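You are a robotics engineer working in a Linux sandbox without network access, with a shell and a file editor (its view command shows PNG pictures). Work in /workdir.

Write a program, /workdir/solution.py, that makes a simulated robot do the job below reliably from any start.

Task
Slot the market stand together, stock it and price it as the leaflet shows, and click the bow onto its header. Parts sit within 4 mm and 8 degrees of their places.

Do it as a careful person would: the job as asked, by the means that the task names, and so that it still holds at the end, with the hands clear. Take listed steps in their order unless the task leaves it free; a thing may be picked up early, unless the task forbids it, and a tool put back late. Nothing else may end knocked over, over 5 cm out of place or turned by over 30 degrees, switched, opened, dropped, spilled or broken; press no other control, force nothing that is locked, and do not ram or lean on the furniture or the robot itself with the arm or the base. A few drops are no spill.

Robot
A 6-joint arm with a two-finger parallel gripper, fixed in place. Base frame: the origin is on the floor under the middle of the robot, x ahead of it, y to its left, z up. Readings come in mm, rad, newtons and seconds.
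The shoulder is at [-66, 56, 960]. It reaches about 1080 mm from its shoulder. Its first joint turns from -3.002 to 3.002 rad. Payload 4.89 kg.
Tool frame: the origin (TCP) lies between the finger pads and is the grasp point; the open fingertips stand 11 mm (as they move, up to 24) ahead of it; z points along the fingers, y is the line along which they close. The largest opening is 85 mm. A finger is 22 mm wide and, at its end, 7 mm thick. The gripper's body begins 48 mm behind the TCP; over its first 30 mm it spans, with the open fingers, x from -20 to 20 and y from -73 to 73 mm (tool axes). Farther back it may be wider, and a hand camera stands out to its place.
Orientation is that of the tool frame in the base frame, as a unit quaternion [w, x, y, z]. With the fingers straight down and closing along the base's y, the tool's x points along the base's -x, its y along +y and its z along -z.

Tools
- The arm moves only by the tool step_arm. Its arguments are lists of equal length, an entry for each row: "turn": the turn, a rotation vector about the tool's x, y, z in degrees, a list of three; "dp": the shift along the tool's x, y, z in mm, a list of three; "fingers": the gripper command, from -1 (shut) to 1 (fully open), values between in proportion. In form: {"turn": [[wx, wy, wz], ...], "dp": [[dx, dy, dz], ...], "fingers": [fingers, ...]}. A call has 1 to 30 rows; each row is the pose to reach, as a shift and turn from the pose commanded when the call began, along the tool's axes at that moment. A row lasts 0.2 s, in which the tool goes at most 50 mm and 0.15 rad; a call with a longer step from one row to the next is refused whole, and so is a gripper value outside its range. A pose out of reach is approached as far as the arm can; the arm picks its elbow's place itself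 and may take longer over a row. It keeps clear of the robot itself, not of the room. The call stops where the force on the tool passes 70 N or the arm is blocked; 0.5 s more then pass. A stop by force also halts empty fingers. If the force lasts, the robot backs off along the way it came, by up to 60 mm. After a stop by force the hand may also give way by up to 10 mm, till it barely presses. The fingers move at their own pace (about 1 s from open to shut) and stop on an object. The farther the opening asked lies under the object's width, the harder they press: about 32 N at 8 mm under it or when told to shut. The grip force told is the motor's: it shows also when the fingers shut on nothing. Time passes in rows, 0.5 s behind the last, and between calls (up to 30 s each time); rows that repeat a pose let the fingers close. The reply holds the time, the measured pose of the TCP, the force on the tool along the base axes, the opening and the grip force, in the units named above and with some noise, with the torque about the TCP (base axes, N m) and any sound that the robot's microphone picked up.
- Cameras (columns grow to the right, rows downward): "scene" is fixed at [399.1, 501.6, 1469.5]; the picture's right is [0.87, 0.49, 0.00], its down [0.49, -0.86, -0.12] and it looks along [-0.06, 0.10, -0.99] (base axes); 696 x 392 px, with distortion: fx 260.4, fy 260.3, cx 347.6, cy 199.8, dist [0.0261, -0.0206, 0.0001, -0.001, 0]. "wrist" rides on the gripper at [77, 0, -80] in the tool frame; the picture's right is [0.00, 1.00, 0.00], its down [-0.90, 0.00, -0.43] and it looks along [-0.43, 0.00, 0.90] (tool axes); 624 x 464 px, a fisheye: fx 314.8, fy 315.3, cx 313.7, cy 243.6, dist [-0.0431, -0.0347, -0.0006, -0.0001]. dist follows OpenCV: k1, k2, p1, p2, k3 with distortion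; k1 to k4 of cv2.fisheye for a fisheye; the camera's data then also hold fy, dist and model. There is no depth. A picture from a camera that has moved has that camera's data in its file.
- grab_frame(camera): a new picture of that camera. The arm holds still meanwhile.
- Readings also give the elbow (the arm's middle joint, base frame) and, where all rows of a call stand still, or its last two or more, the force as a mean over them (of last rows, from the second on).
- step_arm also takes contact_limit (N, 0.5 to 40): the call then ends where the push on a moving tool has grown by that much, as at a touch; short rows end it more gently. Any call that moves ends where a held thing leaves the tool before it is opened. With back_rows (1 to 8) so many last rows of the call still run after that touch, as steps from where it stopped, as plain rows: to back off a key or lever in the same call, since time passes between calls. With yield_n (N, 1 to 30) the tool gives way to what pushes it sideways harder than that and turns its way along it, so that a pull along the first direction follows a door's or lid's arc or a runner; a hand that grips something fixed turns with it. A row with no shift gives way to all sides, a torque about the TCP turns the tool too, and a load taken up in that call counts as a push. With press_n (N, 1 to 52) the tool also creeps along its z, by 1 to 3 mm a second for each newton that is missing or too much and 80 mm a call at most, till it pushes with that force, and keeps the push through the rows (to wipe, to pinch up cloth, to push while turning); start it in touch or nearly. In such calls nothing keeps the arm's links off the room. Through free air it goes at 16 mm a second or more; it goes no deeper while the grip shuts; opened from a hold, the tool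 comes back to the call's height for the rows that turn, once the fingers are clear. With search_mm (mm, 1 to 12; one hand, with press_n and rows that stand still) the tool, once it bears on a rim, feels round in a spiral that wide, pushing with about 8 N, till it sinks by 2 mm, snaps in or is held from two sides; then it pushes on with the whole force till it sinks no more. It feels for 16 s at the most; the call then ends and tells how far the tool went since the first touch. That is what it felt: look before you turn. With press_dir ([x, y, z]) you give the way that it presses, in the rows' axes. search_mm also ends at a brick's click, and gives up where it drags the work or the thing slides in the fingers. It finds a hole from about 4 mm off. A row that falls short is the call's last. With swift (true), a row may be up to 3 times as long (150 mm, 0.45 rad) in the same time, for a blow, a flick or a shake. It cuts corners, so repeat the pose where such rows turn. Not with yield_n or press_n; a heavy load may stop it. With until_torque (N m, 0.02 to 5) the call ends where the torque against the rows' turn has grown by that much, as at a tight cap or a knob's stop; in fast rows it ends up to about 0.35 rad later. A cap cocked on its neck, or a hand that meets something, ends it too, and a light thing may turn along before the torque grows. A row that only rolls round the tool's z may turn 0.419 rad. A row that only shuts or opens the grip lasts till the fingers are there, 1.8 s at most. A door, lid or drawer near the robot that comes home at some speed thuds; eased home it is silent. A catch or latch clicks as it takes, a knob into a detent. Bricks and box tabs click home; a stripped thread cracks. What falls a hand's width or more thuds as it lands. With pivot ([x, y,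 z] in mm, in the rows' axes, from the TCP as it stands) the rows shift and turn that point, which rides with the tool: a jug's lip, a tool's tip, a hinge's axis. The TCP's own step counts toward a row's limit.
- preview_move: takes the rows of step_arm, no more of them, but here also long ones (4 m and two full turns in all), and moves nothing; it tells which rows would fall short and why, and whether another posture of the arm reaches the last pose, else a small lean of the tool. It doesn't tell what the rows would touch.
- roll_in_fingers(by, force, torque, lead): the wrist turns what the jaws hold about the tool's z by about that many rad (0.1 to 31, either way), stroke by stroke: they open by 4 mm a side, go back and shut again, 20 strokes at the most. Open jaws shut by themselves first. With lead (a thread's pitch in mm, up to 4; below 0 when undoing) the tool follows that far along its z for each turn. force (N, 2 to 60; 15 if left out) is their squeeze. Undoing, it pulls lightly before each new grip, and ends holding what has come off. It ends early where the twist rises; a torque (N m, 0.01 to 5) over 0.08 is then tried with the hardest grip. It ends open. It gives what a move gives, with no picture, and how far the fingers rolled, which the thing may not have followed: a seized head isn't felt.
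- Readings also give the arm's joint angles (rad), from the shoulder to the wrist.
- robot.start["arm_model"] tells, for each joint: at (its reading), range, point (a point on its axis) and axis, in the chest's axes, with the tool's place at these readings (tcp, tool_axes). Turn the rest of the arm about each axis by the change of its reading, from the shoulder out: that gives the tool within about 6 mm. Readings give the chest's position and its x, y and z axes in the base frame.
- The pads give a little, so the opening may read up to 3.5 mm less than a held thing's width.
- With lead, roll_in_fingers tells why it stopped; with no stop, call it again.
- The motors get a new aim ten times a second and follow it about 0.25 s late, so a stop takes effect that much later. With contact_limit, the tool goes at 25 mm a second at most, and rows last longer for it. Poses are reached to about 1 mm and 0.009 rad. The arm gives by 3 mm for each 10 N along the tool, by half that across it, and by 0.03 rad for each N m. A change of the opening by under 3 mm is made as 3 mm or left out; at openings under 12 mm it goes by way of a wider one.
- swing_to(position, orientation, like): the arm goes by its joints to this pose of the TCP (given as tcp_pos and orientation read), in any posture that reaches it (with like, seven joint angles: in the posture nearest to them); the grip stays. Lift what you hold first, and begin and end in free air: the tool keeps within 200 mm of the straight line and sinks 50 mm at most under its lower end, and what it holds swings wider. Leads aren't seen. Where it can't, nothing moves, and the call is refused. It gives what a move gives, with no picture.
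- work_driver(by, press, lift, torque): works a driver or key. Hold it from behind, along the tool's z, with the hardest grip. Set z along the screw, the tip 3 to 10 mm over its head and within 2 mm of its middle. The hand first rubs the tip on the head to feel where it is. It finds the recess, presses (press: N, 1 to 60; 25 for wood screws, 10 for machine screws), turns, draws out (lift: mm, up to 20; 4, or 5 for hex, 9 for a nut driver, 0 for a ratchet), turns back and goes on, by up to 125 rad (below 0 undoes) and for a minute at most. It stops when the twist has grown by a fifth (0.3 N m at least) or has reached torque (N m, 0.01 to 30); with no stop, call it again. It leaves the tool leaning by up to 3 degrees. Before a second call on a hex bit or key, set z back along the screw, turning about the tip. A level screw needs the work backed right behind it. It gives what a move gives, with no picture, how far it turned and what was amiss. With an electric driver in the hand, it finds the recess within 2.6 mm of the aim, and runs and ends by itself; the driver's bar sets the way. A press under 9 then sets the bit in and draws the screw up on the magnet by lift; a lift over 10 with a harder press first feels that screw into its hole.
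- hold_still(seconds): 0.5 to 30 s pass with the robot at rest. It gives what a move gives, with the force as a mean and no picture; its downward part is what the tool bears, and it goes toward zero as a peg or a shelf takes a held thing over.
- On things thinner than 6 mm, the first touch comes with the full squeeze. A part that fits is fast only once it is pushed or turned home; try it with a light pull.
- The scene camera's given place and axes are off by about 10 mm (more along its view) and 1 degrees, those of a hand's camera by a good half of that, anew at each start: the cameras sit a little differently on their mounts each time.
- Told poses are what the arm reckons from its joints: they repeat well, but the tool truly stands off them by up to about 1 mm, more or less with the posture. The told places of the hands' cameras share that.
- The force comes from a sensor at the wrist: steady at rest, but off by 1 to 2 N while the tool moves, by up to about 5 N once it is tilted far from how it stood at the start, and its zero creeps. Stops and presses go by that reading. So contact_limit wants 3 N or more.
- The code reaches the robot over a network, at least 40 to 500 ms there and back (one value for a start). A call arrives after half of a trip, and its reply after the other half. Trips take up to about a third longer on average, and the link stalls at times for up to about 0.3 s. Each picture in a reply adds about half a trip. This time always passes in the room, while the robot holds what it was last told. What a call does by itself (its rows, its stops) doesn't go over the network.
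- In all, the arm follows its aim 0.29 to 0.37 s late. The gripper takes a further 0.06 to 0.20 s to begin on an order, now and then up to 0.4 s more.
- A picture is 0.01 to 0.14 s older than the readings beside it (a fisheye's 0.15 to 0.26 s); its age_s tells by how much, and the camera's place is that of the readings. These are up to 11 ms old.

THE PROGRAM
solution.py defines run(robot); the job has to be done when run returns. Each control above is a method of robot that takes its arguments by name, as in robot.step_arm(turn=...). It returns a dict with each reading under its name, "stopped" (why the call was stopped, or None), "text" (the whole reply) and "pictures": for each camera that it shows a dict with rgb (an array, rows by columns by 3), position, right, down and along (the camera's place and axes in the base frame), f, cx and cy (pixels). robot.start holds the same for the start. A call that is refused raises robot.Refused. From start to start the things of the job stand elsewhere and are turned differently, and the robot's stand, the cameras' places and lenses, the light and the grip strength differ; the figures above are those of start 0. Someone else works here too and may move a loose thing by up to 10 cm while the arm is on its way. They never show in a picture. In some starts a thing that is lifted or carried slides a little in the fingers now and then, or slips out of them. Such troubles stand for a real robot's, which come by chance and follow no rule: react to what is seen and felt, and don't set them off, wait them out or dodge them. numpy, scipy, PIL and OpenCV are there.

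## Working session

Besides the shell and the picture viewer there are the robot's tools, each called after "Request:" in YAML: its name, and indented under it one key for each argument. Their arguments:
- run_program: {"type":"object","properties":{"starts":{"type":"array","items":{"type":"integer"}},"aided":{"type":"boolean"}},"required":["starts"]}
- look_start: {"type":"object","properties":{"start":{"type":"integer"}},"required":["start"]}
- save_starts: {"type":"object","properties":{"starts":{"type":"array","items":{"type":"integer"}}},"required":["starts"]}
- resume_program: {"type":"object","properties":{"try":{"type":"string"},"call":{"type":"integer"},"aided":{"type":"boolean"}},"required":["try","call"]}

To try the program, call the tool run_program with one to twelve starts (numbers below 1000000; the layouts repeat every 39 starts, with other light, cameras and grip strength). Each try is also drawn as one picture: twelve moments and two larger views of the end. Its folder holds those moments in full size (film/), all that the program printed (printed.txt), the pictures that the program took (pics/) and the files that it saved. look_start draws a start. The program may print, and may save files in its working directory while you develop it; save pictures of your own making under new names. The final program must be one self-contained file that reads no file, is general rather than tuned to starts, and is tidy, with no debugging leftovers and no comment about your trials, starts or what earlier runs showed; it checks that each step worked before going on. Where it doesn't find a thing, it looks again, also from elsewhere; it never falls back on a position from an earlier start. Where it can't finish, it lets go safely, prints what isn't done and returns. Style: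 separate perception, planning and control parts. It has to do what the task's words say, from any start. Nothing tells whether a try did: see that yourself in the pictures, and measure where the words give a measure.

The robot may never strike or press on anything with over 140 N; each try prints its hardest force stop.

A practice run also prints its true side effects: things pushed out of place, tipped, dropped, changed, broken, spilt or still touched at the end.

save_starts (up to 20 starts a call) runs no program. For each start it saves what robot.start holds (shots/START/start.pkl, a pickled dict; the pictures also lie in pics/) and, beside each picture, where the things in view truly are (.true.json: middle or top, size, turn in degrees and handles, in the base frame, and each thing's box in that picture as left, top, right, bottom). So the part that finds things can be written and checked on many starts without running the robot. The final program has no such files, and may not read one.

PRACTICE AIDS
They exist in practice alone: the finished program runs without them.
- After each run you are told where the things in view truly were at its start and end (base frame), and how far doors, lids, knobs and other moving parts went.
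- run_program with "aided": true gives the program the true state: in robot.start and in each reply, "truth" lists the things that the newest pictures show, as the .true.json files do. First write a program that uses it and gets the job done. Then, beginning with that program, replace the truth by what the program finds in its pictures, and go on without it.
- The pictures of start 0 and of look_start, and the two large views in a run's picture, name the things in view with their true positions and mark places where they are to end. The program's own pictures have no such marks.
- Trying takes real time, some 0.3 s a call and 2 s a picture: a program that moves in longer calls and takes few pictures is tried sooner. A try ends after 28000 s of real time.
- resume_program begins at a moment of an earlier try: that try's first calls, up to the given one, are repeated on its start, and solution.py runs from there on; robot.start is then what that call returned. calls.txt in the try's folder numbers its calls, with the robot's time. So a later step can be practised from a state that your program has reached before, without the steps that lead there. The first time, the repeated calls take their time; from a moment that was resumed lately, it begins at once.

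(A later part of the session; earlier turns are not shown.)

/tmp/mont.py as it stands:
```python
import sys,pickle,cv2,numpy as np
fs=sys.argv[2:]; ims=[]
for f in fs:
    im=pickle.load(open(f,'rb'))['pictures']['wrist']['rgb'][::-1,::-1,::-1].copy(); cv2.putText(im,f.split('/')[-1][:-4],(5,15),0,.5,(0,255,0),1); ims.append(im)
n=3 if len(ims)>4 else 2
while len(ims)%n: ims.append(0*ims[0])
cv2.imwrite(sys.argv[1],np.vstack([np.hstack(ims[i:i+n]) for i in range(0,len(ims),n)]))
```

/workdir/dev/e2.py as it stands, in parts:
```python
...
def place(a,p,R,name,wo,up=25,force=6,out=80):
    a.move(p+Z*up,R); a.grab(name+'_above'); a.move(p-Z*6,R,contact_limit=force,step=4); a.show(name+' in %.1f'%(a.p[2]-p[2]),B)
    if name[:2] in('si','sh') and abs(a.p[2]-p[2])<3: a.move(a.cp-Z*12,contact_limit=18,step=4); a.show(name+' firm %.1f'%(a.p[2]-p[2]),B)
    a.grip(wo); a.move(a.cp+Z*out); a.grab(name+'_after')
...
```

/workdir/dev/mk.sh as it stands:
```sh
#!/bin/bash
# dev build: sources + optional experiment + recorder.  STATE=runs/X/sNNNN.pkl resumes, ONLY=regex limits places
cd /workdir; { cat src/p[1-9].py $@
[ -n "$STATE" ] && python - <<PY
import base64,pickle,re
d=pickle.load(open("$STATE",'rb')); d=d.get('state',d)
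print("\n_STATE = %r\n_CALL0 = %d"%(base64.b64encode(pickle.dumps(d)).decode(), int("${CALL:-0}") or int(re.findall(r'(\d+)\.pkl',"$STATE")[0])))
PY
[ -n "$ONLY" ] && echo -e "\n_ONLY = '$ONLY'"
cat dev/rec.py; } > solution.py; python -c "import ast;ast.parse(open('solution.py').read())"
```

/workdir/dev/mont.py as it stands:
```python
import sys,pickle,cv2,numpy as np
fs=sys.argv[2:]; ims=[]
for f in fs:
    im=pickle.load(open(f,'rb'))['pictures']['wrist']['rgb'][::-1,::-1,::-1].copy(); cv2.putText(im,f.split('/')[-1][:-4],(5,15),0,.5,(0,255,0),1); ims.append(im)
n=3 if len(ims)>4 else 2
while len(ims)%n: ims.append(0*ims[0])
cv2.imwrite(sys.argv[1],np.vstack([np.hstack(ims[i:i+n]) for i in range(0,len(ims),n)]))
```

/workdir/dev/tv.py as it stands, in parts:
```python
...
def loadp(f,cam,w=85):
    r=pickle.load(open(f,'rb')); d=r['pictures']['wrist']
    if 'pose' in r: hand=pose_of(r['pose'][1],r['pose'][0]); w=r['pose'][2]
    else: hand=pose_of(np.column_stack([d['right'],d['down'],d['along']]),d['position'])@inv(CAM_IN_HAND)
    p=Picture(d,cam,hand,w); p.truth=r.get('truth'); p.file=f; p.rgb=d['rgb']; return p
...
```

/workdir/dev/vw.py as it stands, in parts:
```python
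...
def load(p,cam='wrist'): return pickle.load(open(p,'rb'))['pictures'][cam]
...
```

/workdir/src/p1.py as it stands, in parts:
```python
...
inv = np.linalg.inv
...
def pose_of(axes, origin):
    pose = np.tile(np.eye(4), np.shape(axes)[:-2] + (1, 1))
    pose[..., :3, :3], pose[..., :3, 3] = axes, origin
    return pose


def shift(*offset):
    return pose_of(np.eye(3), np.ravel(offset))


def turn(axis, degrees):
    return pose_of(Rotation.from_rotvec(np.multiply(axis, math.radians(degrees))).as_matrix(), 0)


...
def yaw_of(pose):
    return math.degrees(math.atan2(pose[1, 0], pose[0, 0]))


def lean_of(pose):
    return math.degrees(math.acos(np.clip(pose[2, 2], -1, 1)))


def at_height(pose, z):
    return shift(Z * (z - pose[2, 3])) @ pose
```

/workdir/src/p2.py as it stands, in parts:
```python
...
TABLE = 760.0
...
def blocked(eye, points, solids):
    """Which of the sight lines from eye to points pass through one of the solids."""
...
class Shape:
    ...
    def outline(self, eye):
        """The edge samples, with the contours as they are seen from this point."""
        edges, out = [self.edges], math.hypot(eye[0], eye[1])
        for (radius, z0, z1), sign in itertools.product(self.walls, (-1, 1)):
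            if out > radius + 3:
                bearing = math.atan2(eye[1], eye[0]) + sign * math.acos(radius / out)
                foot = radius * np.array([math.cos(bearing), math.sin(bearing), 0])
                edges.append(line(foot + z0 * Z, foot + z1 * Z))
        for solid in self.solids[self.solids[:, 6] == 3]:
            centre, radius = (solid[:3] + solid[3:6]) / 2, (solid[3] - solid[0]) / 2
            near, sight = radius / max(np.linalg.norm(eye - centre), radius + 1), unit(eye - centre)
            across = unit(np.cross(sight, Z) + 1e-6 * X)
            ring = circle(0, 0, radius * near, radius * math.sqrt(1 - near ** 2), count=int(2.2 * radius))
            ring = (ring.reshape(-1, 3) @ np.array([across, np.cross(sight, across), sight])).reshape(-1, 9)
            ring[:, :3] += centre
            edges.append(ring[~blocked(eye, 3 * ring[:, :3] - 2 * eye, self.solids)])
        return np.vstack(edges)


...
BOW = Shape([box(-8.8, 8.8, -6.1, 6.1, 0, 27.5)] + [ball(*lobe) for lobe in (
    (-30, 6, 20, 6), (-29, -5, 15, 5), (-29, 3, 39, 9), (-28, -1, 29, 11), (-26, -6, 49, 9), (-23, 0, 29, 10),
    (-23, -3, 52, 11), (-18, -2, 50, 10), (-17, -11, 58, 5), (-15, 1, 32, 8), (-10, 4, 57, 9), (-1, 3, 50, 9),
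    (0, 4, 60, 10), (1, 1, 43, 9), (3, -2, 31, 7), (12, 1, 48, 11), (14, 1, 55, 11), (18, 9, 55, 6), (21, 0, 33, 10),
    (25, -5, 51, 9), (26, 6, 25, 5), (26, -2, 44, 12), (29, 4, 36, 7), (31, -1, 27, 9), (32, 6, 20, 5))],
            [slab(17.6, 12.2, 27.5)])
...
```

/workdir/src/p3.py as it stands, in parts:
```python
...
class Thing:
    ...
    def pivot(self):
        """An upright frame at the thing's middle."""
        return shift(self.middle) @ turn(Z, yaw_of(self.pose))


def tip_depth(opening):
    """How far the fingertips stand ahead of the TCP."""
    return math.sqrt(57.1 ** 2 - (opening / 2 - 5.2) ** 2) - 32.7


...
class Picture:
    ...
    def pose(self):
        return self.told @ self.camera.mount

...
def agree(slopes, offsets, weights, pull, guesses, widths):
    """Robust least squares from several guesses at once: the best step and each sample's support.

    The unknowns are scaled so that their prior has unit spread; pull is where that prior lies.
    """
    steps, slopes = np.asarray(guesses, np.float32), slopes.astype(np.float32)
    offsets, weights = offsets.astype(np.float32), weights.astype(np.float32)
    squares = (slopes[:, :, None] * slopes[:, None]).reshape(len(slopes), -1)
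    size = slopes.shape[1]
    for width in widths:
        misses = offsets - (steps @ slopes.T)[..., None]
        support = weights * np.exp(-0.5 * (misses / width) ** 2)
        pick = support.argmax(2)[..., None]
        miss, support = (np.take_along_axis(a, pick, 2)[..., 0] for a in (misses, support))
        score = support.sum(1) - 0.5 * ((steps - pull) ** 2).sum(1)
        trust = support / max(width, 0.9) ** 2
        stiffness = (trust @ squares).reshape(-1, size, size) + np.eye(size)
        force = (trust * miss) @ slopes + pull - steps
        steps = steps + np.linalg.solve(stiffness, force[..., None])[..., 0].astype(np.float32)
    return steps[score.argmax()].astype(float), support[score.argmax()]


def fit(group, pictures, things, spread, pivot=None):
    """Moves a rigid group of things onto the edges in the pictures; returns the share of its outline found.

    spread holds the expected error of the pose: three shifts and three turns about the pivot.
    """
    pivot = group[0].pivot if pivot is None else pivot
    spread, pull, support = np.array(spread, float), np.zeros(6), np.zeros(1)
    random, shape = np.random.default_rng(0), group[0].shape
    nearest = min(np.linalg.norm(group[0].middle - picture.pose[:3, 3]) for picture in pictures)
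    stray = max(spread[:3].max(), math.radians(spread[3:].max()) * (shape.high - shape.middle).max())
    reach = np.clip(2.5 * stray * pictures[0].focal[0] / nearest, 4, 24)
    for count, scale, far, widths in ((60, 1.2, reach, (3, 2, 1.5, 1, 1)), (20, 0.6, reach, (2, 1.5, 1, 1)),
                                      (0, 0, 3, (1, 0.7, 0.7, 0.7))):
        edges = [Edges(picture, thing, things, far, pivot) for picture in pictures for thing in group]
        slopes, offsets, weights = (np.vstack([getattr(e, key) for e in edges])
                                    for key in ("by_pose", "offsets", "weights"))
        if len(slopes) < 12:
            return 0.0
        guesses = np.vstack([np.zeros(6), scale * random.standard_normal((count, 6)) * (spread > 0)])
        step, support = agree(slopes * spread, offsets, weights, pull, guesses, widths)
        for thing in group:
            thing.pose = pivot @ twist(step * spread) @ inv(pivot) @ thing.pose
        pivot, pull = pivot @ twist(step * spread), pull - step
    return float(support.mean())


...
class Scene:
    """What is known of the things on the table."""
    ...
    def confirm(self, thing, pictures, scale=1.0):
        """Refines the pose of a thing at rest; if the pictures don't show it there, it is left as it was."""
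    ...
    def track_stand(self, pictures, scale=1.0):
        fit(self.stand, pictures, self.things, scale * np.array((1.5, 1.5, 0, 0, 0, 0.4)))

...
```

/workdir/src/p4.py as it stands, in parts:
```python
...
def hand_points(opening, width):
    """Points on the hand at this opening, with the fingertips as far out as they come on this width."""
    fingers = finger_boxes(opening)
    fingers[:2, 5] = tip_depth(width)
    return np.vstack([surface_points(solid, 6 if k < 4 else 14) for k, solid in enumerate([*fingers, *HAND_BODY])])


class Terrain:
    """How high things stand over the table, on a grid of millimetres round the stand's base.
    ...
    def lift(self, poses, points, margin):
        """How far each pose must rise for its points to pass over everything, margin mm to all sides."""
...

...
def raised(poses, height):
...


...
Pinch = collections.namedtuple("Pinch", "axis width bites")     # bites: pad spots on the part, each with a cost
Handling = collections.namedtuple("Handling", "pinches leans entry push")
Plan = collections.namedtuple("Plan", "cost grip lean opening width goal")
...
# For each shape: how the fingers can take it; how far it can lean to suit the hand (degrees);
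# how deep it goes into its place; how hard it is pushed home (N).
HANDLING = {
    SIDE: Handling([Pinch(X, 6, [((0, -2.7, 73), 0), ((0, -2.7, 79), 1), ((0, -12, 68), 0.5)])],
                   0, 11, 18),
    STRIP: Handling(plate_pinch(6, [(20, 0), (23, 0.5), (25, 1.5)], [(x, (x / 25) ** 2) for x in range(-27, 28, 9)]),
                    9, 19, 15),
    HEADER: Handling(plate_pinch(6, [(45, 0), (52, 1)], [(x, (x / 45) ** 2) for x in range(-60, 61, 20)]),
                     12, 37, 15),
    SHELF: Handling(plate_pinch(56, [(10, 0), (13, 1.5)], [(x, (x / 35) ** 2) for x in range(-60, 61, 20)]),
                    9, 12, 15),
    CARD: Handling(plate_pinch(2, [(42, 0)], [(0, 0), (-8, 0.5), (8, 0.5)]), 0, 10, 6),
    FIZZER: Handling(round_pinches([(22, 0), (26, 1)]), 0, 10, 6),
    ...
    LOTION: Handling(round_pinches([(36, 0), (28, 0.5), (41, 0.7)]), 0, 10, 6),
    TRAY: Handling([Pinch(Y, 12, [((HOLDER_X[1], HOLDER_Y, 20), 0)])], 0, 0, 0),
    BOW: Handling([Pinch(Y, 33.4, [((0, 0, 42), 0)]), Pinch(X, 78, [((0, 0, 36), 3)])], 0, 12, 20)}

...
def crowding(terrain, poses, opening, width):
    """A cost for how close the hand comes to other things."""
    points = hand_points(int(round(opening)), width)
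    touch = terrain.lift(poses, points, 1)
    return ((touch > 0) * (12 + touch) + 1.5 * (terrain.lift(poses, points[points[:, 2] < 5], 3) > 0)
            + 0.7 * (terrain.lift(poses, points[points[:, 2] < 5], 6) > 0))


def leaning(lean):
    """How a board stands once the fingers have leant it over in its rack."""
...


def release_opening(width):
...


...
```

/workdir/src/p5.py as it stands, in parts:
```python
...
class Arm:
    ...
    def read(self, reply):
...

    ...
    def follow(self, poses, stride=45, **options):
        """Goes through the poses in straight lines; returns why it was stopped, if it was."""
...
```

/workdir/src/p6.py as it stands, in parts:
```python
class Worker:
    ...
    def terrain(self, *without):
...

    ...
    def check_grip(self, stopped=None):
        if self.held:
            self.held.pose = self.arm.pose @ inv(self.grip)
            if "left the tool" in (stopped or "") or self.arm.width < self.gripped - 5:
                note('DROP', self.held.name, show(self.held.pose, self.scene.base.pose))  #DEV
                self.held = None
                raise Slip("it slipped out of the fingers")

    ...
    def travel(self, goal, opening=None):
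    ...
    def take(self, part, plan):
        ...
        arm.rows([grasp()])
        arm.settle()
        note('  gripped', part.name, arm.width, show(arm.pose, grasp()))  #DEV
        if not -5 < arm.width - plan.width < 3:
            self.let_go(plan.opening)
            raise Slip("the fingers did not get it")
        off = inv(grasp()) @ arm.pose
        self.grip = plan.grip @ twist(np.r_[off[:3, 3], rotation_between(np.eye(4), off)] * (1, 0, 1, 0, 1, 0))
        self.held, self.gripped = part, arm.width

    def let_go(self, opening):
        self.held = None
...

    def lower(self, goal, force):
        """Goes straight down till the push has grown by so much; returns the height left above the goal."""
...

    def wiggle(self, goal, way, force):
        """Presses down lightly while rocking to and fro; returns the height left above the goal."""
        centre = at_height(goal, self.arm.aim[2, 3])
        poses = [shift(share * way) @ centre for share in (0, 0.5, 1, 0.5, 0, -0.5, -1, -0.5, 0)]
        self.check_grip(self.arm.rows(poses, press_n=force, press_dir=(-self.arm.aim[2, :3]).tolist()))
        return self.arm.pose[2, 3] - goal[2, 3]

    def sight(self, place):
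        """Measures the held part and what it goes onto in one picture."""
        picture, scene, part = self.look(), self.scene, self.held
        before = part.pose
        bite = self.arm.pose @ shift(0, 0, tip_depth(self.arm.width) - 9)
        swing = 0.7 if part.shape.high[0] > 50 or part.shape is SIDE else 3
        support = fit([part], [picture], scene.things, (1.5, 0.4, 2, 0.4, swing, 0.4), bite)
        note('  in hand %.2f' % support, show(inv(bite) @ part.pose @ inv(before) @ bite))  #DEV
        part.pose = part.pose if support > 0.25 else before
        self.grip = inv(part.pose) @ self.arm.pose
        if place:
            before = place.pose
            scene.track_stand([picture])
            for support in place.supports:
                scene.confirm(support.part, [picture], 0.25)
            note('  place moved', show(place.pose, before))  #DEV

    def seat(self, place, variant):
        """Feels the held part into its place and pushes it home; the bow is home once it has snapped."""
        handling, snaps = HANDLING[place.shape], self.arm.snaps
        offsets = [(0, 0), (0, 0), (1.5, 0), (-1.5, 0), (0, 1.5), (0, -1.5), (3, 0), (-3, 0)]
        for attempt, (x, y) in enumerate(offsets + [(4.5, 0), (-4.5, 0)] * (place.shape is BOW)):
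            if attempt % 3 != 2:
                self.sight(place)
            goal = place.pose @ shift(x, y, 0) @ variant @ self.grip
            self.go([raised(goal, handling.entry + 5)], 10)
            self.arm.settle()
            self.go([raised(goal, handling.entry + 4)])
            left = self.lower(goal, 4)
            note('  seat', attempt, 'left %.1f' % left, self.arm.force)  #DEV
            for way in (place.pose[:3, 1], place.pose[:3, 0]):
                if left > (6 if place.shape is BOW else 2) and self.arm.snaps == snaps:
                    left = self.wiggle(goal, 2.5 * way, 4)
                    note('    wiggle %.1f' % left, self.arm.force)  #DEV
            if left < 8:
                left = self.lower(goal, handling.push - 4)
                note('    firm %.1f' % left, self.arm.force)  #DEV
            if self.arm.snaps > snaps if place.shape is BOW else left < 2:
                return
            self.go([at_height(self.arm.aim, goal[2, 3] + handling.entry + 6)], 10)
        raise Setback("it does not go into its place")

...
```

```bash
cd /workdir && python - <<'EOF'
def sub(f,a,b,n=1):
    s=open(f).read(); assert a in s,(f,a); open(f,'w').write(s.replace(a,b,n))
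sub('src/p3.py','''    spread holds the expected error of the pose: three shifts and three turns about the pivot.
''','''    spread holds the expected error of the pose: three shifts and three turns about the pivot.
    The edges of one picture err together, so they count as only a few samples against that.
''')
sub('src/p3.py','''    for count, scale, far, widths in ((60, 1.2, reach, (3, 2, 1.5, 1, 1)), (20, 0.6, reach, (2, 1.5, 1, 1)),
                                      (0, 0, 3, (1, 0.7, 0.7, 0.7))):''','''    for count, scale, far, worth, widths in ((60, 1.2, reach, 50, (3, 2, 1.5, 1, 1)),
                                             (20, 0.6, reach, 40, (2, 1.5, 1, 1)), (0, 0, 3, WORTH, (1, 0.7, 0.7, 0.7))):''')
sub('src/p3.py','''        step, support = agree(slopes * spread, offsets, weights, pull, guesses, widths)
        for thing in group:''','''        share = min(1, worth * len(pictures) / len(slopes))
        step, support = agree(slopes * spread, offsets, share * weights, pull, guesses, widths)
        for thing in group:''')
sub('src/p3.py','''pull - step
    return float(support.mean())''','''pull - step
    return float(support.mean() / share)''')
sub('src/p3.py','''def fit(group,''','''WORTH = 12


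def fit(group,''')
EOF
cat >> dev/tv.py <<'EOF'
def scene_at(f):
    r=pickle.load(open(f,'rb')); d=r.get('state',r); c=Scene(); c.camera.mount,c.camera.white=d['mount'],d['white']
    for t,p in zip(c.things,d['poses']): t.pose=p
    for p,k in zip(c.places,d['placed']): p.part=None if k is None else c.parts[k]
    vars(c).update(d.get('extra',{}))
    return c
def pf(run,k): return '/workdir/runs/%s/p%03d.pkl'%(run,k)
def truth_off(p,t):
    if not p.truth: return None
    b=min(p.truth,key=lambda q:np.linalg.norm(q['centre']-t.middle)); return (t.pose[:3,:3].T@(t.middle-b['centre'])).round(1)
EOF
cat > dev/t14.py <<'EOF'
exec(open('/workdir/dev/tv.py').read()); import re
for run in sys.argv[1:]:
    L=open('runs/%s/log.txt'%run).read().split('\n'); ks=[int(L[i-1].split()[1]) for i,l in enumerate(L) if 'in hand' in l]
    for k in ks[:5]:
        out=''
        for WORTH in (1000,12,5):
            c=scene_at(pf(run,k)); p=loadp(pf(run,k),c.camera); part=min([t for t in c.parts if t.pose is not None],key=lambda t:np.linalg.norm(t.middle-p.hand[:3,3]))
            bite=p.hand@shift(0,0,tip_depth(6)-9); b=part.pose
            s=fit([part],[p],c.things,(1.5,.4,2,.4,.7,.4),bite); d=inv(bite)@part.pose@inv(b)@bite
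            b0=c.base.pose; s2=fit(c.stand,[p],c.things,(.7,.7,0,0,0,.2))
            out+=' | %.2f %s %.2f %s'%(s,d[:3,3].round(1),s2,(inv(b0)@c.base.pose)[:2,3].round(1))
        print(k,part.name,out,truth_off(p,part),truth_off(p,c.base))
EOF
python dev/t14.py 028_start1029 028_start1017
```

```text
14 right side  | 0.60 [ 0.3 -0.3 -0.9] 0.87 [ 0.2 -0.3] | 0.59 [ 0.2 -0.1 -0.7] 0.86 [ 0.2 -0.2] | 0.57 [ 0.2 -0.1 -0.6] 0.86 [ 0.1 -0.1] [ 0.1 -0.5  0.1] [ 0.1 -1.   0. ]
18 left side  | 0.65 [ 0.2  0.2 -0.7] 0.66 [-0.1 -0.2] | 0.64 [ 0.1  0.2 -0.7] 0.65 [-0.1 -0.2] | 0.63 [ 0.1  0.1 -0.5] 0.64 [-0.1 -0.1] [-0.4  0.3  0.2] [-0.1 -0.9 -0. ]
22 name strip  | 0.52 [-0.2  0.8 -2. ] 0.39 [ 0.  -0.6] | 0.46 [-0.   0.6 -0.5] 0.38 [-0.  -0.5] | 0.39 [0.  0.4 0.1] 0.36 [-0.  -0.2] [ 0.2 -0.4  0.4] [ 0.2 -1.3 -0. ]
23 name strip  | 0.49 [-0.   0.4 -2.4] 0.37 [ 1.6 -0. ] | 0.43 [-0.   0.3 -0.4] 0.32 [0.4 0. ] | 0.43 [-0.   0.1  0. ] 0.30 [ 0.2 -0. ] [-0.6 -1.1  2.4] [-1.9 -1.2 -0. ]
24 name strip  | 0.56 [-0.1 -0.1  0.8] 0.51 [0.3 0. ] | 0.53 [-0.  -0.1  0.2] 0.50 [0.2 0. ] | 0.52 [ 0.  -0.1  0. ] 0.50 [0.2 0. ] [-0.1 -1.   3.4] [ 0.  -1.7 -0. ]
17 left side  | 0.59 [ 0.1  0.9 -0.6] 0.72 [0.3 0. ] | 0.51 [ 0.2  0.4 -0.5] 0.72 [0.2 0. ] | 0.46 [ 0.2  0.2 -0.4] 0.73 [0.2 0. ] [-0.2  0.7 -0.3] [-0.5  0.4 -0. ]
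21 right side  | 0.64 [ 0.   0.6 -0.6] 0.56 [-0.4 -0.8] | 0.56 [ 0.   0.4 -0.6] 0.53 [-0.3 -0.5] | 0.50 [ 0.   0.2 -0.6] 0.50 [-0.2 -0.2] [-0.1  0.9 -0.2] [-0.4  0.6 -0. ]
25 name strip  | 0.79 [ 0.   0.6 -1.5] 0.62 [ 0.2 -0.9] | 0.73 [ 0.   0.4 -0.3] 0.59 [ 0.1 -0.6] | 0.67 [ 0.   0.2 -0.1] 0.57 [ 0.1 -0.2] [-0.   0.6  2.8] [-0.6  0.6 -0. ]
26 name strip  | 0.80 [-0.1 -0.1 -1. ] 0.61 [0.6 0.4] | 0.79 [-0.  -0.1 -0.4] 0.59 [0.5 0.3] | 0.79 [-0.  -0.1 -0.2] 0.56 [0.4 0.2] [-0.   0.7  3.7] [-0. -0. -0.]
27 name strip  | 0.81 [-0.1  0.2 -0.5] 0.30 [0.2 0.1] | 0.79 [-0.   0.1 -0.1] 0.29 [0.1 0. ] | 0.78 [-0.   0.1  0. ] 0.27 [0.1 0. ] [0.  0.5 4.6] [ 0.2  0.3 -0. ]
```

```bash
cd /workdir && grep "search\|leaflet\|calib" runs/028_start1029/log.txt | cut -c1-120; cat > dev/t15.py <<'EOF'
exec(open('/workdir/dev/tv.py').read())
run,name=sys.argv[1:3]; last=None
for f in sorted(glob.glob('runs/%s/p*.pkl'%run)):
    r=pickle.load(open(f,'rb')); t=[(q['centre'],q['yaw'],q.get('tilt')) for q in r['truth'] if name in q['name']]
    if t and t!=last: print(f[-8:-4],t); last=t
EOF
python dev/t15.py 028_start1029 "green votive"; python dev/t15.py 028_start1029 "header";python dev/t15.py 028_start1017 "header"; python dev/t15.py 028_start1017 "strip"; sed -n '98,114p' runs/028_start1029/steps.txt | cut -c1-220
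```

```text
calibrate 0.6432909369468689 [-1.3 -4.2  4.7] [ 0.7 -0.1 -0.2]
calibrate 0.862284243106842 [-1.3 -3.8  4.6] [ 0.8 -0.1 -0.1] 3
leaflet 0.6157762408256531 [-210.1  124.5    0. ] [ 0.   0.  -0.7] [1.2 1.  0.9]
  search bow 0.60 0.99 [ 123.6 -111.6   16.3] [ 1.   0.1 89.2]
  search green candle 0.60 0.86 [110.7 -10.5   8. ] [ 0.   0.  44.9]
  search orange candle 0.62 0.89 [-39.7 -11.1   8. ] [ 0.   0.  44.9]
  search purple candle 0.52 0.88 [ 22.3 -11.3   8. ] [ 0.   0.  44.9]
  search pink fizzer 0.56 0.99 [ 22.6 -75.4   8. ] [ 0.   0.  44.9]
  search blue fizzer 0.62 0.97 [ 84.5 -76.8   8. ] [ 0.   0.  44.9]
  search yellow fizzer 0.52 0.96 [-40.1 -76.5   8. ] [ 0.   0.  44.9]
  search blue lotion 0.52 0.63 [-39.9  55.5   8. ] [ 0.   0.  44.9]
  search pink lotion 0.54 0.72 [22.5 55.2  8. ] [ 0.   0.  44.9]
  search green lotion 0.51 0.65 [84.8 55.   8. ] [ 0.   0.  44.9]
p000 [([777.0, 381.0, 793.0], 75.0, 0)]
p022 [([772.0, 369.0, 793.0], 92.0, 0)]
p000 [([804.0, 564.0, 799.0], -45.0, 0)]
p022 [([801.0, 564.0, 799.0], -44.0, 0)]
p000 [([770.0, 434.0, 799.0], -44.0, 0)]
p025 [([771.0, 437.0, 799.0], -44.0, 5)]
p000 [([750.0, 413.0, 781.0], -44.0, 0)]
p025 [([377.0, 463.0, 818.0], -40.0, 1)]
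p026 [([376.0, 461.0, 815.0], -40.0, 0)]
p027 [([379.0, 460.0, 814.0], -40.0, 0)]
p028 [([374.0, 463.0, 812.0], -40.0, 0)]
p029 [([376.0, 461.0, 812.0], -39.0, 1)]
p030 [([382.0, 461.0, 810.0], -39.0, 0)]
121 215.1 rows 1 [ 0.  0. -0.] [0. 0. 0.] -1.0  -> [391.2, 605.9, 842.8] [-0.4, 0.1, -0.6] [0.0, -0.05, -0.01] 6.0 22.7 
123 216.8 rows 1 [3.6 0.2 1.7] [ 0.3 -0.2 -0.2] -1.0  -> [393.4, 603.5, 841.5] [-0.2, -0.2, -0.4] [0.02, 0.01, 0.02] 6.0 22.4 
124 217.9 rows 1 [-0.  0.  0.] [0. 0. 0.] -1.0  -> [393.4, 603.5, 841.4] [-0.2, 0.0, -0.7] [0.01, -0.01, 0.02] 6.0 23.2 
125 219.2 rows 1 [0.2 0.1 1.2] [-0.1 -0.  -0.1] -1.0  -> [393.4, 603.7, 840.4] [0.1, 0.0, -0.3] [0.0, 0.01, 0.0] 6.0 23.0 
126 221.4 rows 7 [ 0.4  0.  27.2] [0. 0. 0.] -1.0 {'contact_limit': 4} -> [393.6, 604.1, 821.9] [0.4, 0.1, 1.0] [0.03, -0.01, 0.03] 6.0 22.7 stopped in row 7: the force on the tool changed by
127 224.2 rows 9 [ 0.6  0.7 -0. ] [-0.1 -0.2 -0.2] -1.0 {'press_n': 4} -> [393.1, 602.8, 821.8] [0.3, 0.4, 4.7] [-0.01, -0.02, 0.06] 6.0 22.3 
128 226.9 rows 9 [ 0.  -0.6 -0. ] [0.1 0.  0.1] -1.0 {'press_n': 4} -> [393.2, 603.6, 821.8] [-1.8, 0.8, 4.8] [-0.08, 0.02, 0.0] 6.0 22.4 
129 228.4 rows 3 [ 0.2  0.1 11.1] [0. 0. 0.] -1.0 {'contact_limit': 11} -> [393.3, 603.4, 821.7] [0.3, 0.2, 1.0] [0.03, 0.05, 0.01] 6.0 22.9 stopped in row 3: the force on the tool changed by
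130 230.0 rows 3 [ -0.4  -0.1 -20.3] [0. 0. 0.] -1.0  -> [393.8, 603.0, 841.7] [0.0, 0.4, -0.3] [-0.05, -0.02, -0.01] 6.0 22.5 
131 231.1 rows 1 [ 1.8 -0.   1. ] [-0.2  0.3  0.1] -1.0  -> [395.2, 601.6, 840.7] [0.4, 0.0, 0.1] [0.01, 0.05, 0.02] 6.0 23.2 
132 232.3 rows 1 [ 0. -0.  0.] [0. 0. 0.] -1.0  -> [395.4, 601.6, 840.7] [0.1, -0.2, -0.1] [0.04, 0.01, 0.01] 6.0 22.7 
133 233.4 rows 1 [-1.   0.2  0.7] [0.2 0.1 0. ] -1.0  -> [394.4, 602.2, 840.6] [0.3, 0.1, -0.2] [0.01, 0.02, -0.01] 6.0 22.7 
134 235.4 rows 7 [ 0.4  0.  27.2] [0. 0. 0.] -1.0 {'contact_limit': 4} -> [394.8, 602.4, 829.2] [0.0, 0.0, -0.1] [0.02, 0.0, 0.0] 6.0 22.5 stopped in row 5: the force on the tool changed by
135 238.1 rows 9 [ 0.   0.3 -0. ] [-0.1 -0.2  0.2] -1.0 {'press_n': 4} -> [393.7, 602.6, 823.3] [-1.5, 2.7, 2.4] [-0.07, -0.09, 0.08] 6.0 22.8 
136 240.9 rows 9 [ 0.9 -0.3 -0. ] [-0.1 -0.4 -0.2] -1.0 {'press_n': 4} -> [393.7, 602.8, 821.7] [-2.3, 1.8, 2.5] [-0.1, -0.12, 0.0] 6.0 23.3 
137 242.5 rows 3 [ 0.1  0.  11. ] [0. 0. 0.] -1.0 {'contact_limit': 11} -> [394.0, 603.0, 821.4] [-2.0, 0.9, 1.6] [0.1, 0.08, 0.02] 6.0 22.9 stopped in row 3: the force on the tool changed by
138 244.0 rows 3 [ -0.4   0.  -20.6] [0. 0. 0.] -1.0  -> [394.8, 601.4, 841.4] [0.1, 0.6, -0.3] [-0.08, 0.03, 0.01] 6.0 22.6 
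```

```bash
cd /workdir && awk '$1>=98 && $1<=114' runs/028_start1029/steps.txt | cut -c1-200; echo; awk '$1>=110 && $1<=122' runs/028_start1017/steps.txt | cut -c1-200; python dev/mont.py view/m.png runs/028_start1029/p020.pkl runs/028_start1029/p021.pkl runs/028_start1017/p024.pkl runs/028_start1017/p025.pkl
```

```text
98 171.2 rows 1 [-0. -0. -0.] [-0. -0.  0.] 1.0  -> [489.7, 524.9, 1071.0] [0.3, -0.4, -0.3] [0.1, -0.01, 0.02] 85.2 0.1 
99 176.0 rows 19 [ -97.7 -193.4  285.7] [-12.7  13.4 -87.1] -0.61  -> [773.5, 545.8, 852.3] [0.1, -0.2, -0.2] [0.04, -0.03, 0.01] 16.3 0.0 
100 177.2 rows 1 [0. 0. 0.] [0. 0. 0.] -0.61  -> [773.5, 545.8, 852.3] [-0.1, -0.3, -0.1] [0.04, -0.05, 0.01] 16.3 0.1 
102 179.0 rows 1 [-0.4  1.8  2.9] [ 6.   0.2 -0.1] -0.61  -> [772.3, 545.8, 848.9] [0.2, -0.2, 0.1] [0.04, 0.0, 0.02] 16.3 0.1 
103 181.8 rows 7 [ 0.  10.1 40.8] [-0. -0.  0.] -0.61 {'contact_limit': 5} -> [772.2, 545.2, 807.0] [0.3, -0.3, 0.4] [0.04, 0.01, 0.03] 16.3 0.0 
104 182.9 rows 1 [-0.  0.  0.] [0. 0. 0.] -0.61  -> [772.2, 545.2, 807.2] [0.0, -0.9, 0.4] [0.12, -0.02, 0.04] 16.3 0.0 
106 185.2 rows 1 [-0.1 -0.  -0.1] [ 0.2 -0.  -0. ] -1.0  -> [772.1, 545.5, 807.6] [1.9, 1.4, 2.2] [-0.03, 0.06, 0.07] 7.1 23.3 
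107 186.3 rows 1 [ 0. -0.  0.] [0. 0. 0.] -1.0  -> [772.1, 545.5, 807.6] [1.8, 1.6, 2.0] [-0.03, 0.04, 0.05] 7.1 23.4 
108 188.0 rows 3 [ -0.   0. -16.] [0. 0. 0.] -1.0  -> [769.2, 541.9, 822.3] [0.0, 0.1, -6.4] [-0.06, 0.23, 0.01] 6.8 23.7 
109 189.6 rows 3 [ -0.   -6.9 -27.9] [-0.  0. -0.] -1.0  -> [769.4, 542.2, 851.6] [0.3, -0.3, -0.2] [0.04, 0.01, 0.0] 6.0 23.4 
110 196.6 rows 30 [-213.7  178.6  -62.1] [-9.7 -1.1  1.2] -1.0  -> [484.7, 560.7, 868.5] [0.0, -0.3, 0.1] [0.05, -0.02, 0.01] 6.0 22.7 
111 199.8 rows 11 [-94.7  38.6  20.3] [-4.2  1.  -1.1] -1.0  -> [392.4, 603.6, 847.0] [0.2, 0.1, 0.0] [0.01, 0.01, 0.0] 6.0 22.6 
112 200.9 rows 1 [-0.  0.  0.] [0. 0. 0.] -1.0  -> [392.5, 603.5, 846.9] [0.3, 0.1, -0.2] [0.0, 0.01, 0.01] 6.0 23.4 
114 202.8 rows 1 [-2.7 -0.7  4.7] [-0.  -0.3  0.3] -1.0  -> [391.0, 606.3, 842.7] [0.1, 0.1, 0.0] [0.01, 0.0, 0.02] 6.0 22.3 

110 165.6 rows 1 [-0.7 -1.6  3.7] [-4.   0.1 -0. ] -0.69  -> [740.3, 416.9, 848.0] [0.6, 0.6, 0.4] [-0.07, 0.1, 0.03] 13.7 0.0 
111 168.1 rows 7 [ 0.  -8.8 41.1] [0. 0. 0.] -0.69 {'contact_limit': 5} -> [740.6, 416.8, 806.6] [0.6, 0.3, 0.2] [-0.03, 0.12, 0.04] 13.7 0.1 
112 169.0 rows 1 [-0.  0.  0.] [0. 0. 0.] -0.69  -> [740.6, 416.7, 806.5] [0.2, 0.1, 0.3] [-0.01, 0.06, 0.03] 13.7 0.2 
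114 170.8 rows 1 [ 0.1 -0.1  0.2] [ 0.2 -0.  -0. ] -1.0  -> [740.2, 416.3, 806.5] [-2.1, -1.6, 0.3] [-0.29, 0.4, 0.04] 6.8 41.5 
115 171.8 rows 1 [0. 0. 0.] [0. 0. 0.] -1.0  -> [740.3, 416.3, 806.5] [-1.9, -1.5, 0.5] [-0.31, 0.43, 0.03] 6.8 41.5 
116 173.4 rows 3 [  0.  -0. -16.] [0. 0. 0.] -1.0  -> [737.9, 414.7, 821.2] [0.7, 0.4, -5.4] [-0.34, 0.39, 0.02] 6.5 40.4 
117 174.8 rows 3 [ -0.    6.  -28.6] [-0. -0. -0.] -1.0  -> [738.2, 415.0, 851.1] [0.6, 0.4, -0.7] [-0.04, 0.09, 0.03] 5.9 40.2 
118 181.6 rows 30 [ 226.3 -182.5  -55.1] [ 8.8  1.  -2.1] -1.0  -> [443.9, 436.4, 866.8] [0.4, 0.0, -0.5] [0.02, 0.06, 0.01] 5.9 40.1 
119 184.1 rows 9 [ 75.1 -26.5  20. ] [ 3.  -0.6 -2.5] -1.0  -> [370.3, 468.7, 846.8] [0.2, 0.0, -0.2] [0.0, 0.03, 0.02] 5.9 40.5 
120 185.1 rows 1 [-0.  0.  0.] [0. 0. 0.] -1.0  -> [370.4, 468.7, 846.8] [0.2, 0.0, -0.3] [-0.01, 0.02, 0.02] 5.9 40.1 
122 186.2 rows 1 [-0.  -1.7  4.5] [ 0.1 -0.4  0.1] -1.0  -> [369.5, 467.3, 842.5] [1.0, 0.7, 1.6] [-0.18, -0.19, 0.12] 5.9 40.4 
```

View /workdir/view/m.png

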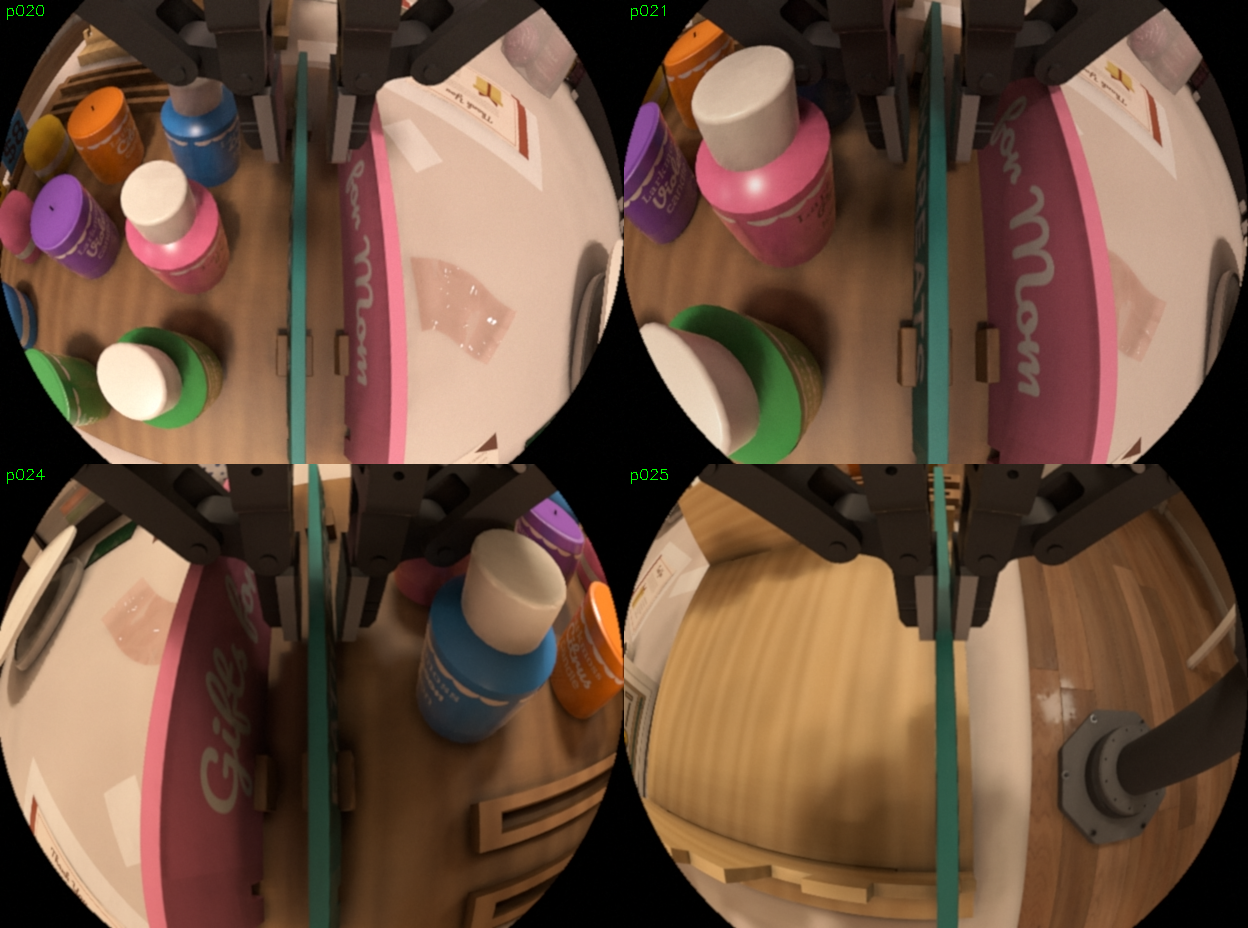

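```bash
cd /workdir && python - <<'EOF'
def sub(f,a,b,n=1):
    s=open(f).read(); assert a in s,(f,a); open(f,'w').write(s.replace(a,b,n))
sub('src/p2.py','''        """The edge samples, with the contours as they are seen from this point."""
        edges, out = [self.edges], math.hypot(eye[0], eye[1])
''','''        """The edge samples, with the contours as they are seen from this point.

        An edge beyond a face that is seen nearly edge-on is left out, as it is easily taken for the near one.
        """
        edges, out = self.edges, math.hypot(eye[0], eye[1])
        for axis in np.flatnonzero(self.high - self.low < 8):
            grazed = 0.2 * np.linalg.norm(eye - self.middle) * np.eye(3)[axis]
            edges = edges[~blocked(eye + grazed, edges[:, :3], self.solids) & ~blocked(eye - grazed, edges[:, :3], self.solids)]
        edges = [edges]
''')
EOF
cat > dev/t16.py <<'EOF'
exec(open('/workdir/dev/tv.py').read())
for run,ks,nm in (('028_start1029',(20,21),'name strip'),('028_start1017',(23,24),'name strip'),('028_start1029',(12,13,16,17),'side'),('028_start1017',(15,16,19,20),'side')):
    for k in ks:
        c=scene_at(pf(run,k)); p=loadp(pf(run,k),c.camera); t=min([t for t in c.parts if nm in t.name],key=lambda t:np.linalg.norm(t.middle-p.hand[:3,3]))
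        t.pose=at_height(shift(t.middle)@turn(Z,yaw_of(t.pose))@shift(-t.shape.middle),768); c.confirm(t,[p]); print(k,truth_off(p,t),lean_of(t.pose))
c=scene_at(pf('028_start1029',19)); t=c.parts[2]; T=Terrain(c.base,c.tray,[a for a in c.things if a is not t])
for lean in (0,3,6,9):
  for z in (14,16,19):
    o=[]
    for op in (12,14,16):
      for x in (-9,):
        g=t.pose@leaning(lean)@shift(x,0,z+tip_depth(6))@pose_of(np.column_stack([-X,Y,-Z]),0); pts=hand_points(op,6)
        o.append([float(T.lift(g,pts,m).round()) for m in (0,1,2)])
    print(lean,z,o)
EOF
python dev/t16.py; python dev/t14.py 028_start1029 028_start1017 | cut -d'|' -f1,3,4
```

```text
  confirm name strip 0.63 0.71 [-0.4   0.17 -0.  ] [-0.1   0.    0.04]
20 [ 0.3 -0.6 -0. ] 0.09848820755110126
  confirm name strip 0.63 0.64 [ 0.   -1.19 -0.  ] [-0.18 -0.   -0.07]
21 [ 0.1 -0.5 -0. ] 0.179655423579098
  confirm name strip 0.74 0.84 [ 0.55  0.38 -0.  ] [-0.1   0.    0.01]
23 [-0.6  0.4  0. ] 0.10499099301151965
  confirm name strip 0.68 0.69 [ 0.   -0.75 -0.  ] [-0.14 -0.   -0.03]
24 [-0.5  0.5 -0. ] 0.14194582333052672
  confirm right side 0.72 None [-0.31  0.45  0.  ] [ 0.    0.09 -0.  ]
12 [ 0.2  0.3 -0.5] 0.08547645088717983
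  confirm right side 0.74 None [ 0.09 -0.01  0.  ] [0.   0.05 0.07]
13 [ 0.3  0.3 -0.5] 0.05451717914319311
  confirm left side 0.72 None [0.17 0.42 0.  ] [ 0.   -0.06  0.15]
16 [ 0.3 -0.5 -0.5] 0.06299060966585451
  confirm left side 0.73 None [-0.16  0.31  0.  ] [0.   0.01 0.  ]
17 [ 0.1 -0.1 -0.5] 0.00552120571390614
  confirm left side 0.72 None [-0.23  0.36  0.  ] [-0.    0.04  0.05]
15 [-0.4  1.  -0.5] 0.039149172820045625
  confirm left side 0.73 None [0.13 0.06 0.  ] [-0.    0.02 -0.11]
16 [-0.2  1.1 -0.5] 0.02057968784006106
  confirm right side 0.65 None [-0.13  0.18  0.  ] [ 0.    0.04 -0.11]
19 [-0.2  0.6 -0.5] 0.04330462292087832
  confirm right side 0.72 None [0.   0.19 0.  ] [ 0.   -0.04 -0.11]
20 [-0.3  0.8 -0.5] 0.04176707179228226
0 14 [[7.0, 8.0, 9.0], [7.0, 8.0, 9.0], [7.0, 8.0, 9.0]]
0 16 [[5.0, 6.0, 7.0], [5.0, 6.0, 7.0], [5.0, 6.0, 7.0]]
0 19 [[2.0, 3.0, 4.0], [2.0, 3.0, 4.0], [2.0, 3.0, 4.0]]
3 14 [[6.0, 7.0, 8.0], [6.0, 7.0, 8.0], [6.0, 7.0, 8.0]]
3 16 [[4.0, 5.0, 6.0], [4.0, 5.0, 6.0], [4.0, 5.0, 6.0]]
3 19 [[1.0, 2.0, 3.0], [1.0, 2.0, 3.0], [1.0, 2.0, 3.0]]
6 14 [[-9.0, 5.0, 6.0], [4.0, 5.0, 6.0], [4.0, 5.0, 6.0]]
6 16 [[-11.0, 3.0, 4.0], [2.0, 3.0, 4.0], [2.0, 3.0, 4.0]]
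6 19 [[-14.0, 0.0, 1.0], [-1.0, 0.0, 1.0], [-1.0, 0.0, 1.0]]
9 14 [[-1.0, -0.0, 1.0], [-1.0, -0.0, 5.0], [-7.0, 4.0, 5.0]]
9 16 [[-3.0, -2.0, -1.0], [-3.0, -2.0, -1.0], [-8.0, -3.0, 3.0]]
9 19 [[-6.0, -5.0, -4.0], [-6.0, -5.0, -4.0], [-7.0, -6.0, -0.0]]
14 right side  | 0.62 [ 0.3 -0.1 -0.8] 0.86 [ 0.2 -0.2] | 0.59 [ 0.2 -0.1 -0.7] 0.86 [ 0.1 -0.1] [ 0.2 -0.6  0.2] [ 0.1 -1.  -0. ]
18 left side  | 0.68 [ 0.2  0.2 -0.7] 0.65 [-0.1 -0.2] | 0.67 [ 0.1  0.1 -0.6] 0.64 [-0.1 -0.1] [-0.4  0.3  0.3] [-0.1 -0.9 -0. ]
22 name strip  | 0.48 [ 0.   0.6 -1. ] 0.38 [-0.  -0.5] | 0.42 [ 0.   0.4 -0.1] 0.36 [-0.  -0.3] [ 0.2 -0.4  0.6] [ 0.2 -1.3 -0. ]
23 name strip  | 0.46 [-0.   0.2 -0.7] 0.31 [ 0.4 -0. ] | 0.44 [-0.   0.2 -0.4] 0.29 [ 0.2 -0. ] [-0.6 -1.1  2.8] [-1.9 -1.2 -0. ]
24 name strip  | 0.56 [-0.  -0.1 -0.6] 0.50 [0.2 0. ] | 0.55 [-0.  -0.1 -0.3] 0.50 [0.2 0. ] [-0.1 -0.8  3.7] [ 0.  -1.7 -0. ]
17 left side  | 0.53 [ 0.1  0.5 -0.5] 0.72 [0.2 0. ] | 0.47 [ 0.2  0.2 -0.5] 0.73 [0.2 0. ] [-0.2  0.7 -0.2] [-0.5  0.4 -0. ]
21 right side  | 0.62 [ 0.   0.4 -0.6] 0.53 [-0.3 -0.5] | 0.55 [ 0.   0.2 -0.6] 0.50 [-0.2 -0.2] [-0.1  0.9 -0.2] [-0.4  0.6 -0. ]
25 name strip  | 0.68 [ 0.   0.5 -0.5] 0.59 [ 0.2 -0.6] | 0.60 [0.  0.3 0.1] 0.56 [ 0.1 -0.2] [0.  0.7 2.6] [-0.6  0.5 -0. ]
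26 name strip  | 0.77 [-0.  -0.1 -0.9] 0.59 [0.5 0.3] | 0.75 [-0.  -0.1 -0.5] 0.56 [0.4 0.2] [-0.   0.7  4. ] [-0. -0. -0.]
27 name strip  | 0.77 [ 0.   0.2 -0.5] 0.29 [ 0.1 -0.3] | 0.75 [ 0.   0.1 -0.2] 0.27 [ 0.1 -0.1] [-0.   0.6  4.8] [ 0.2  0.1 -0. ]
```

```bash
cd /workdir && python - <<'EOF'
def sub(f,a,b,n=1):
    s=open(f).read(); assert a in s,(f,a); open(f,'w').write(s.replace(a,b,n))
sub('src/p4.py','"pinches leans entry push")','"pinches leans entry home push")')
sub('src/p4.py','''# how deep it goes into its place; how hard it is pushed home (N).''','''# how deep it goes into its place; below which height it is past all ledges; how hard it is pushed home (N).''')
sub('src/p4.py','0, 11, 18),','0, 11, 4, 18),')
sub('src/p4.py','9, 19, 15),','6, 19, 5.5, 15),')
sub('src/p4.py','12, 37, 15),','12, 37, 7, 15),')
sub('src/p4.py','9, 12, 15),','9, 12, 5, 15),')
sub('src/p4.py','(8, 0.5)]), 0, 10, 6),','(8, 0.5)]), 0, 10, 3.5, 6),')
sub('src/p4.py',']), 0, 10, 6),',']), 0, 10, 5, 6),',3)
sub('src/p4.py','0)])], 0, 0, 0),','0)])], 0, 0, 0, 0),')
sub('src/p4.py','0, 12, 20)}','0, 12, 6, 20)}')
sub('src/p4.py','''    touch = terrain.lift(poses, points, 1)
    return ((touch > 0) * (12 + touch) + 1.5 * (terrain.lift(poses, points[points[:, 2] < 5], 3) > 0)
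''','''    touch = max(terrain.lift(poses, points, 0), terrain.lift(poses, points[points[:, 2] > -10], 1))
    return ((touch > 0) * (12 + touch) + 1.5 * (terrain.lift(poses, points[points[:, 2] < 5], 3) > 0)
''')
s=open('src/p6.py').read()
s=s.replace("scene.track_stand([picture])\n            for","scene.track_stand([picture], 0.5)\n            for")
s=s.replace('''                if left > (6 if place.shape is BOW else 2) and self.arm.snaps == snaps:''','''                if left > handling.home and self.arm.snaps == snaps:''')
s=s.replace('''            if left < 8:
''','''            if left < handling.home + 4.5:
''')
s=s.replace("else left < 2:","else left < handling.home + 0.4 * attempt:")
s=s.replace('''        self.held, self.gripped = part, arm.width

''','''        self.held, self.gripped, self.origin = part, arm.width, part.pose

''')
s=s.replace('''    def wiggle(self''','''    def put_back(self):
        """Returns the held part to where it was taken from; failing that, sets it down where it is."""
        part, goal = self.held, self.origin @ self.grip
        try:
            self.travel(raised(goal, HANDLING[part.shape].entry + 8))
            if self.lower(goal, 4) > 3:
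                self.wiggle(goal, 3 * goal[:3, 1], 4)
        except Setback:
            if self.held:
                self.arm.follow([at_height(self.arm.aim, TABLE)], 4, contact_limit=4)
        self.let_go(release_opening(self.gripped))

    def wiggle(self''')
s=s.replace('''                if self.held:
                    raise
                lost = [part] if isinstance(setback, Slip) else []
''','''                lost = [part] if isinstance(setback, Slip) or self.held else []
                if self.held:
                    self.put_back()
''')
open('src/p6.py','w').write(s)
EOF
ALL=1 python dev/t9.py 16 3 2>&1 | grep "strip\|header\|bow" | cut -c1-160; dev/mk.sh
```

```text
   strip c6.2 [ 0.  0. 19.] lean 0 o20 (0,0,-97) (0,0,-73) route (42, 57) 5.3 0.0
   header c1.5 [-2.  0. 36.] lean 0 o20 (-1,9,-97) (2,9,-77) route (30, 2) 0.5 0.0
   bow c0.6 [ 3.  0. 34.] lean 0 o47 (18,6,-20) (4,19,-77) route (50, 0) 0.1 0.3
   strip c6.2 [ 0.  0. 19.] lean 0 o20 (0,0,72) (0,0,90) route (40, 57) 4.8 0.0
   header c0.5 [ 0.  0. 36.] lean 0 o20 (0,0,73) (0,0,90) route (33, 2) 0.0 0.0
   bow c0.3 [ 0.  0. 33.] lean 0 o47 (0,0,-32) (0,0,-89) route (51, 0) 0.0 0.3
```

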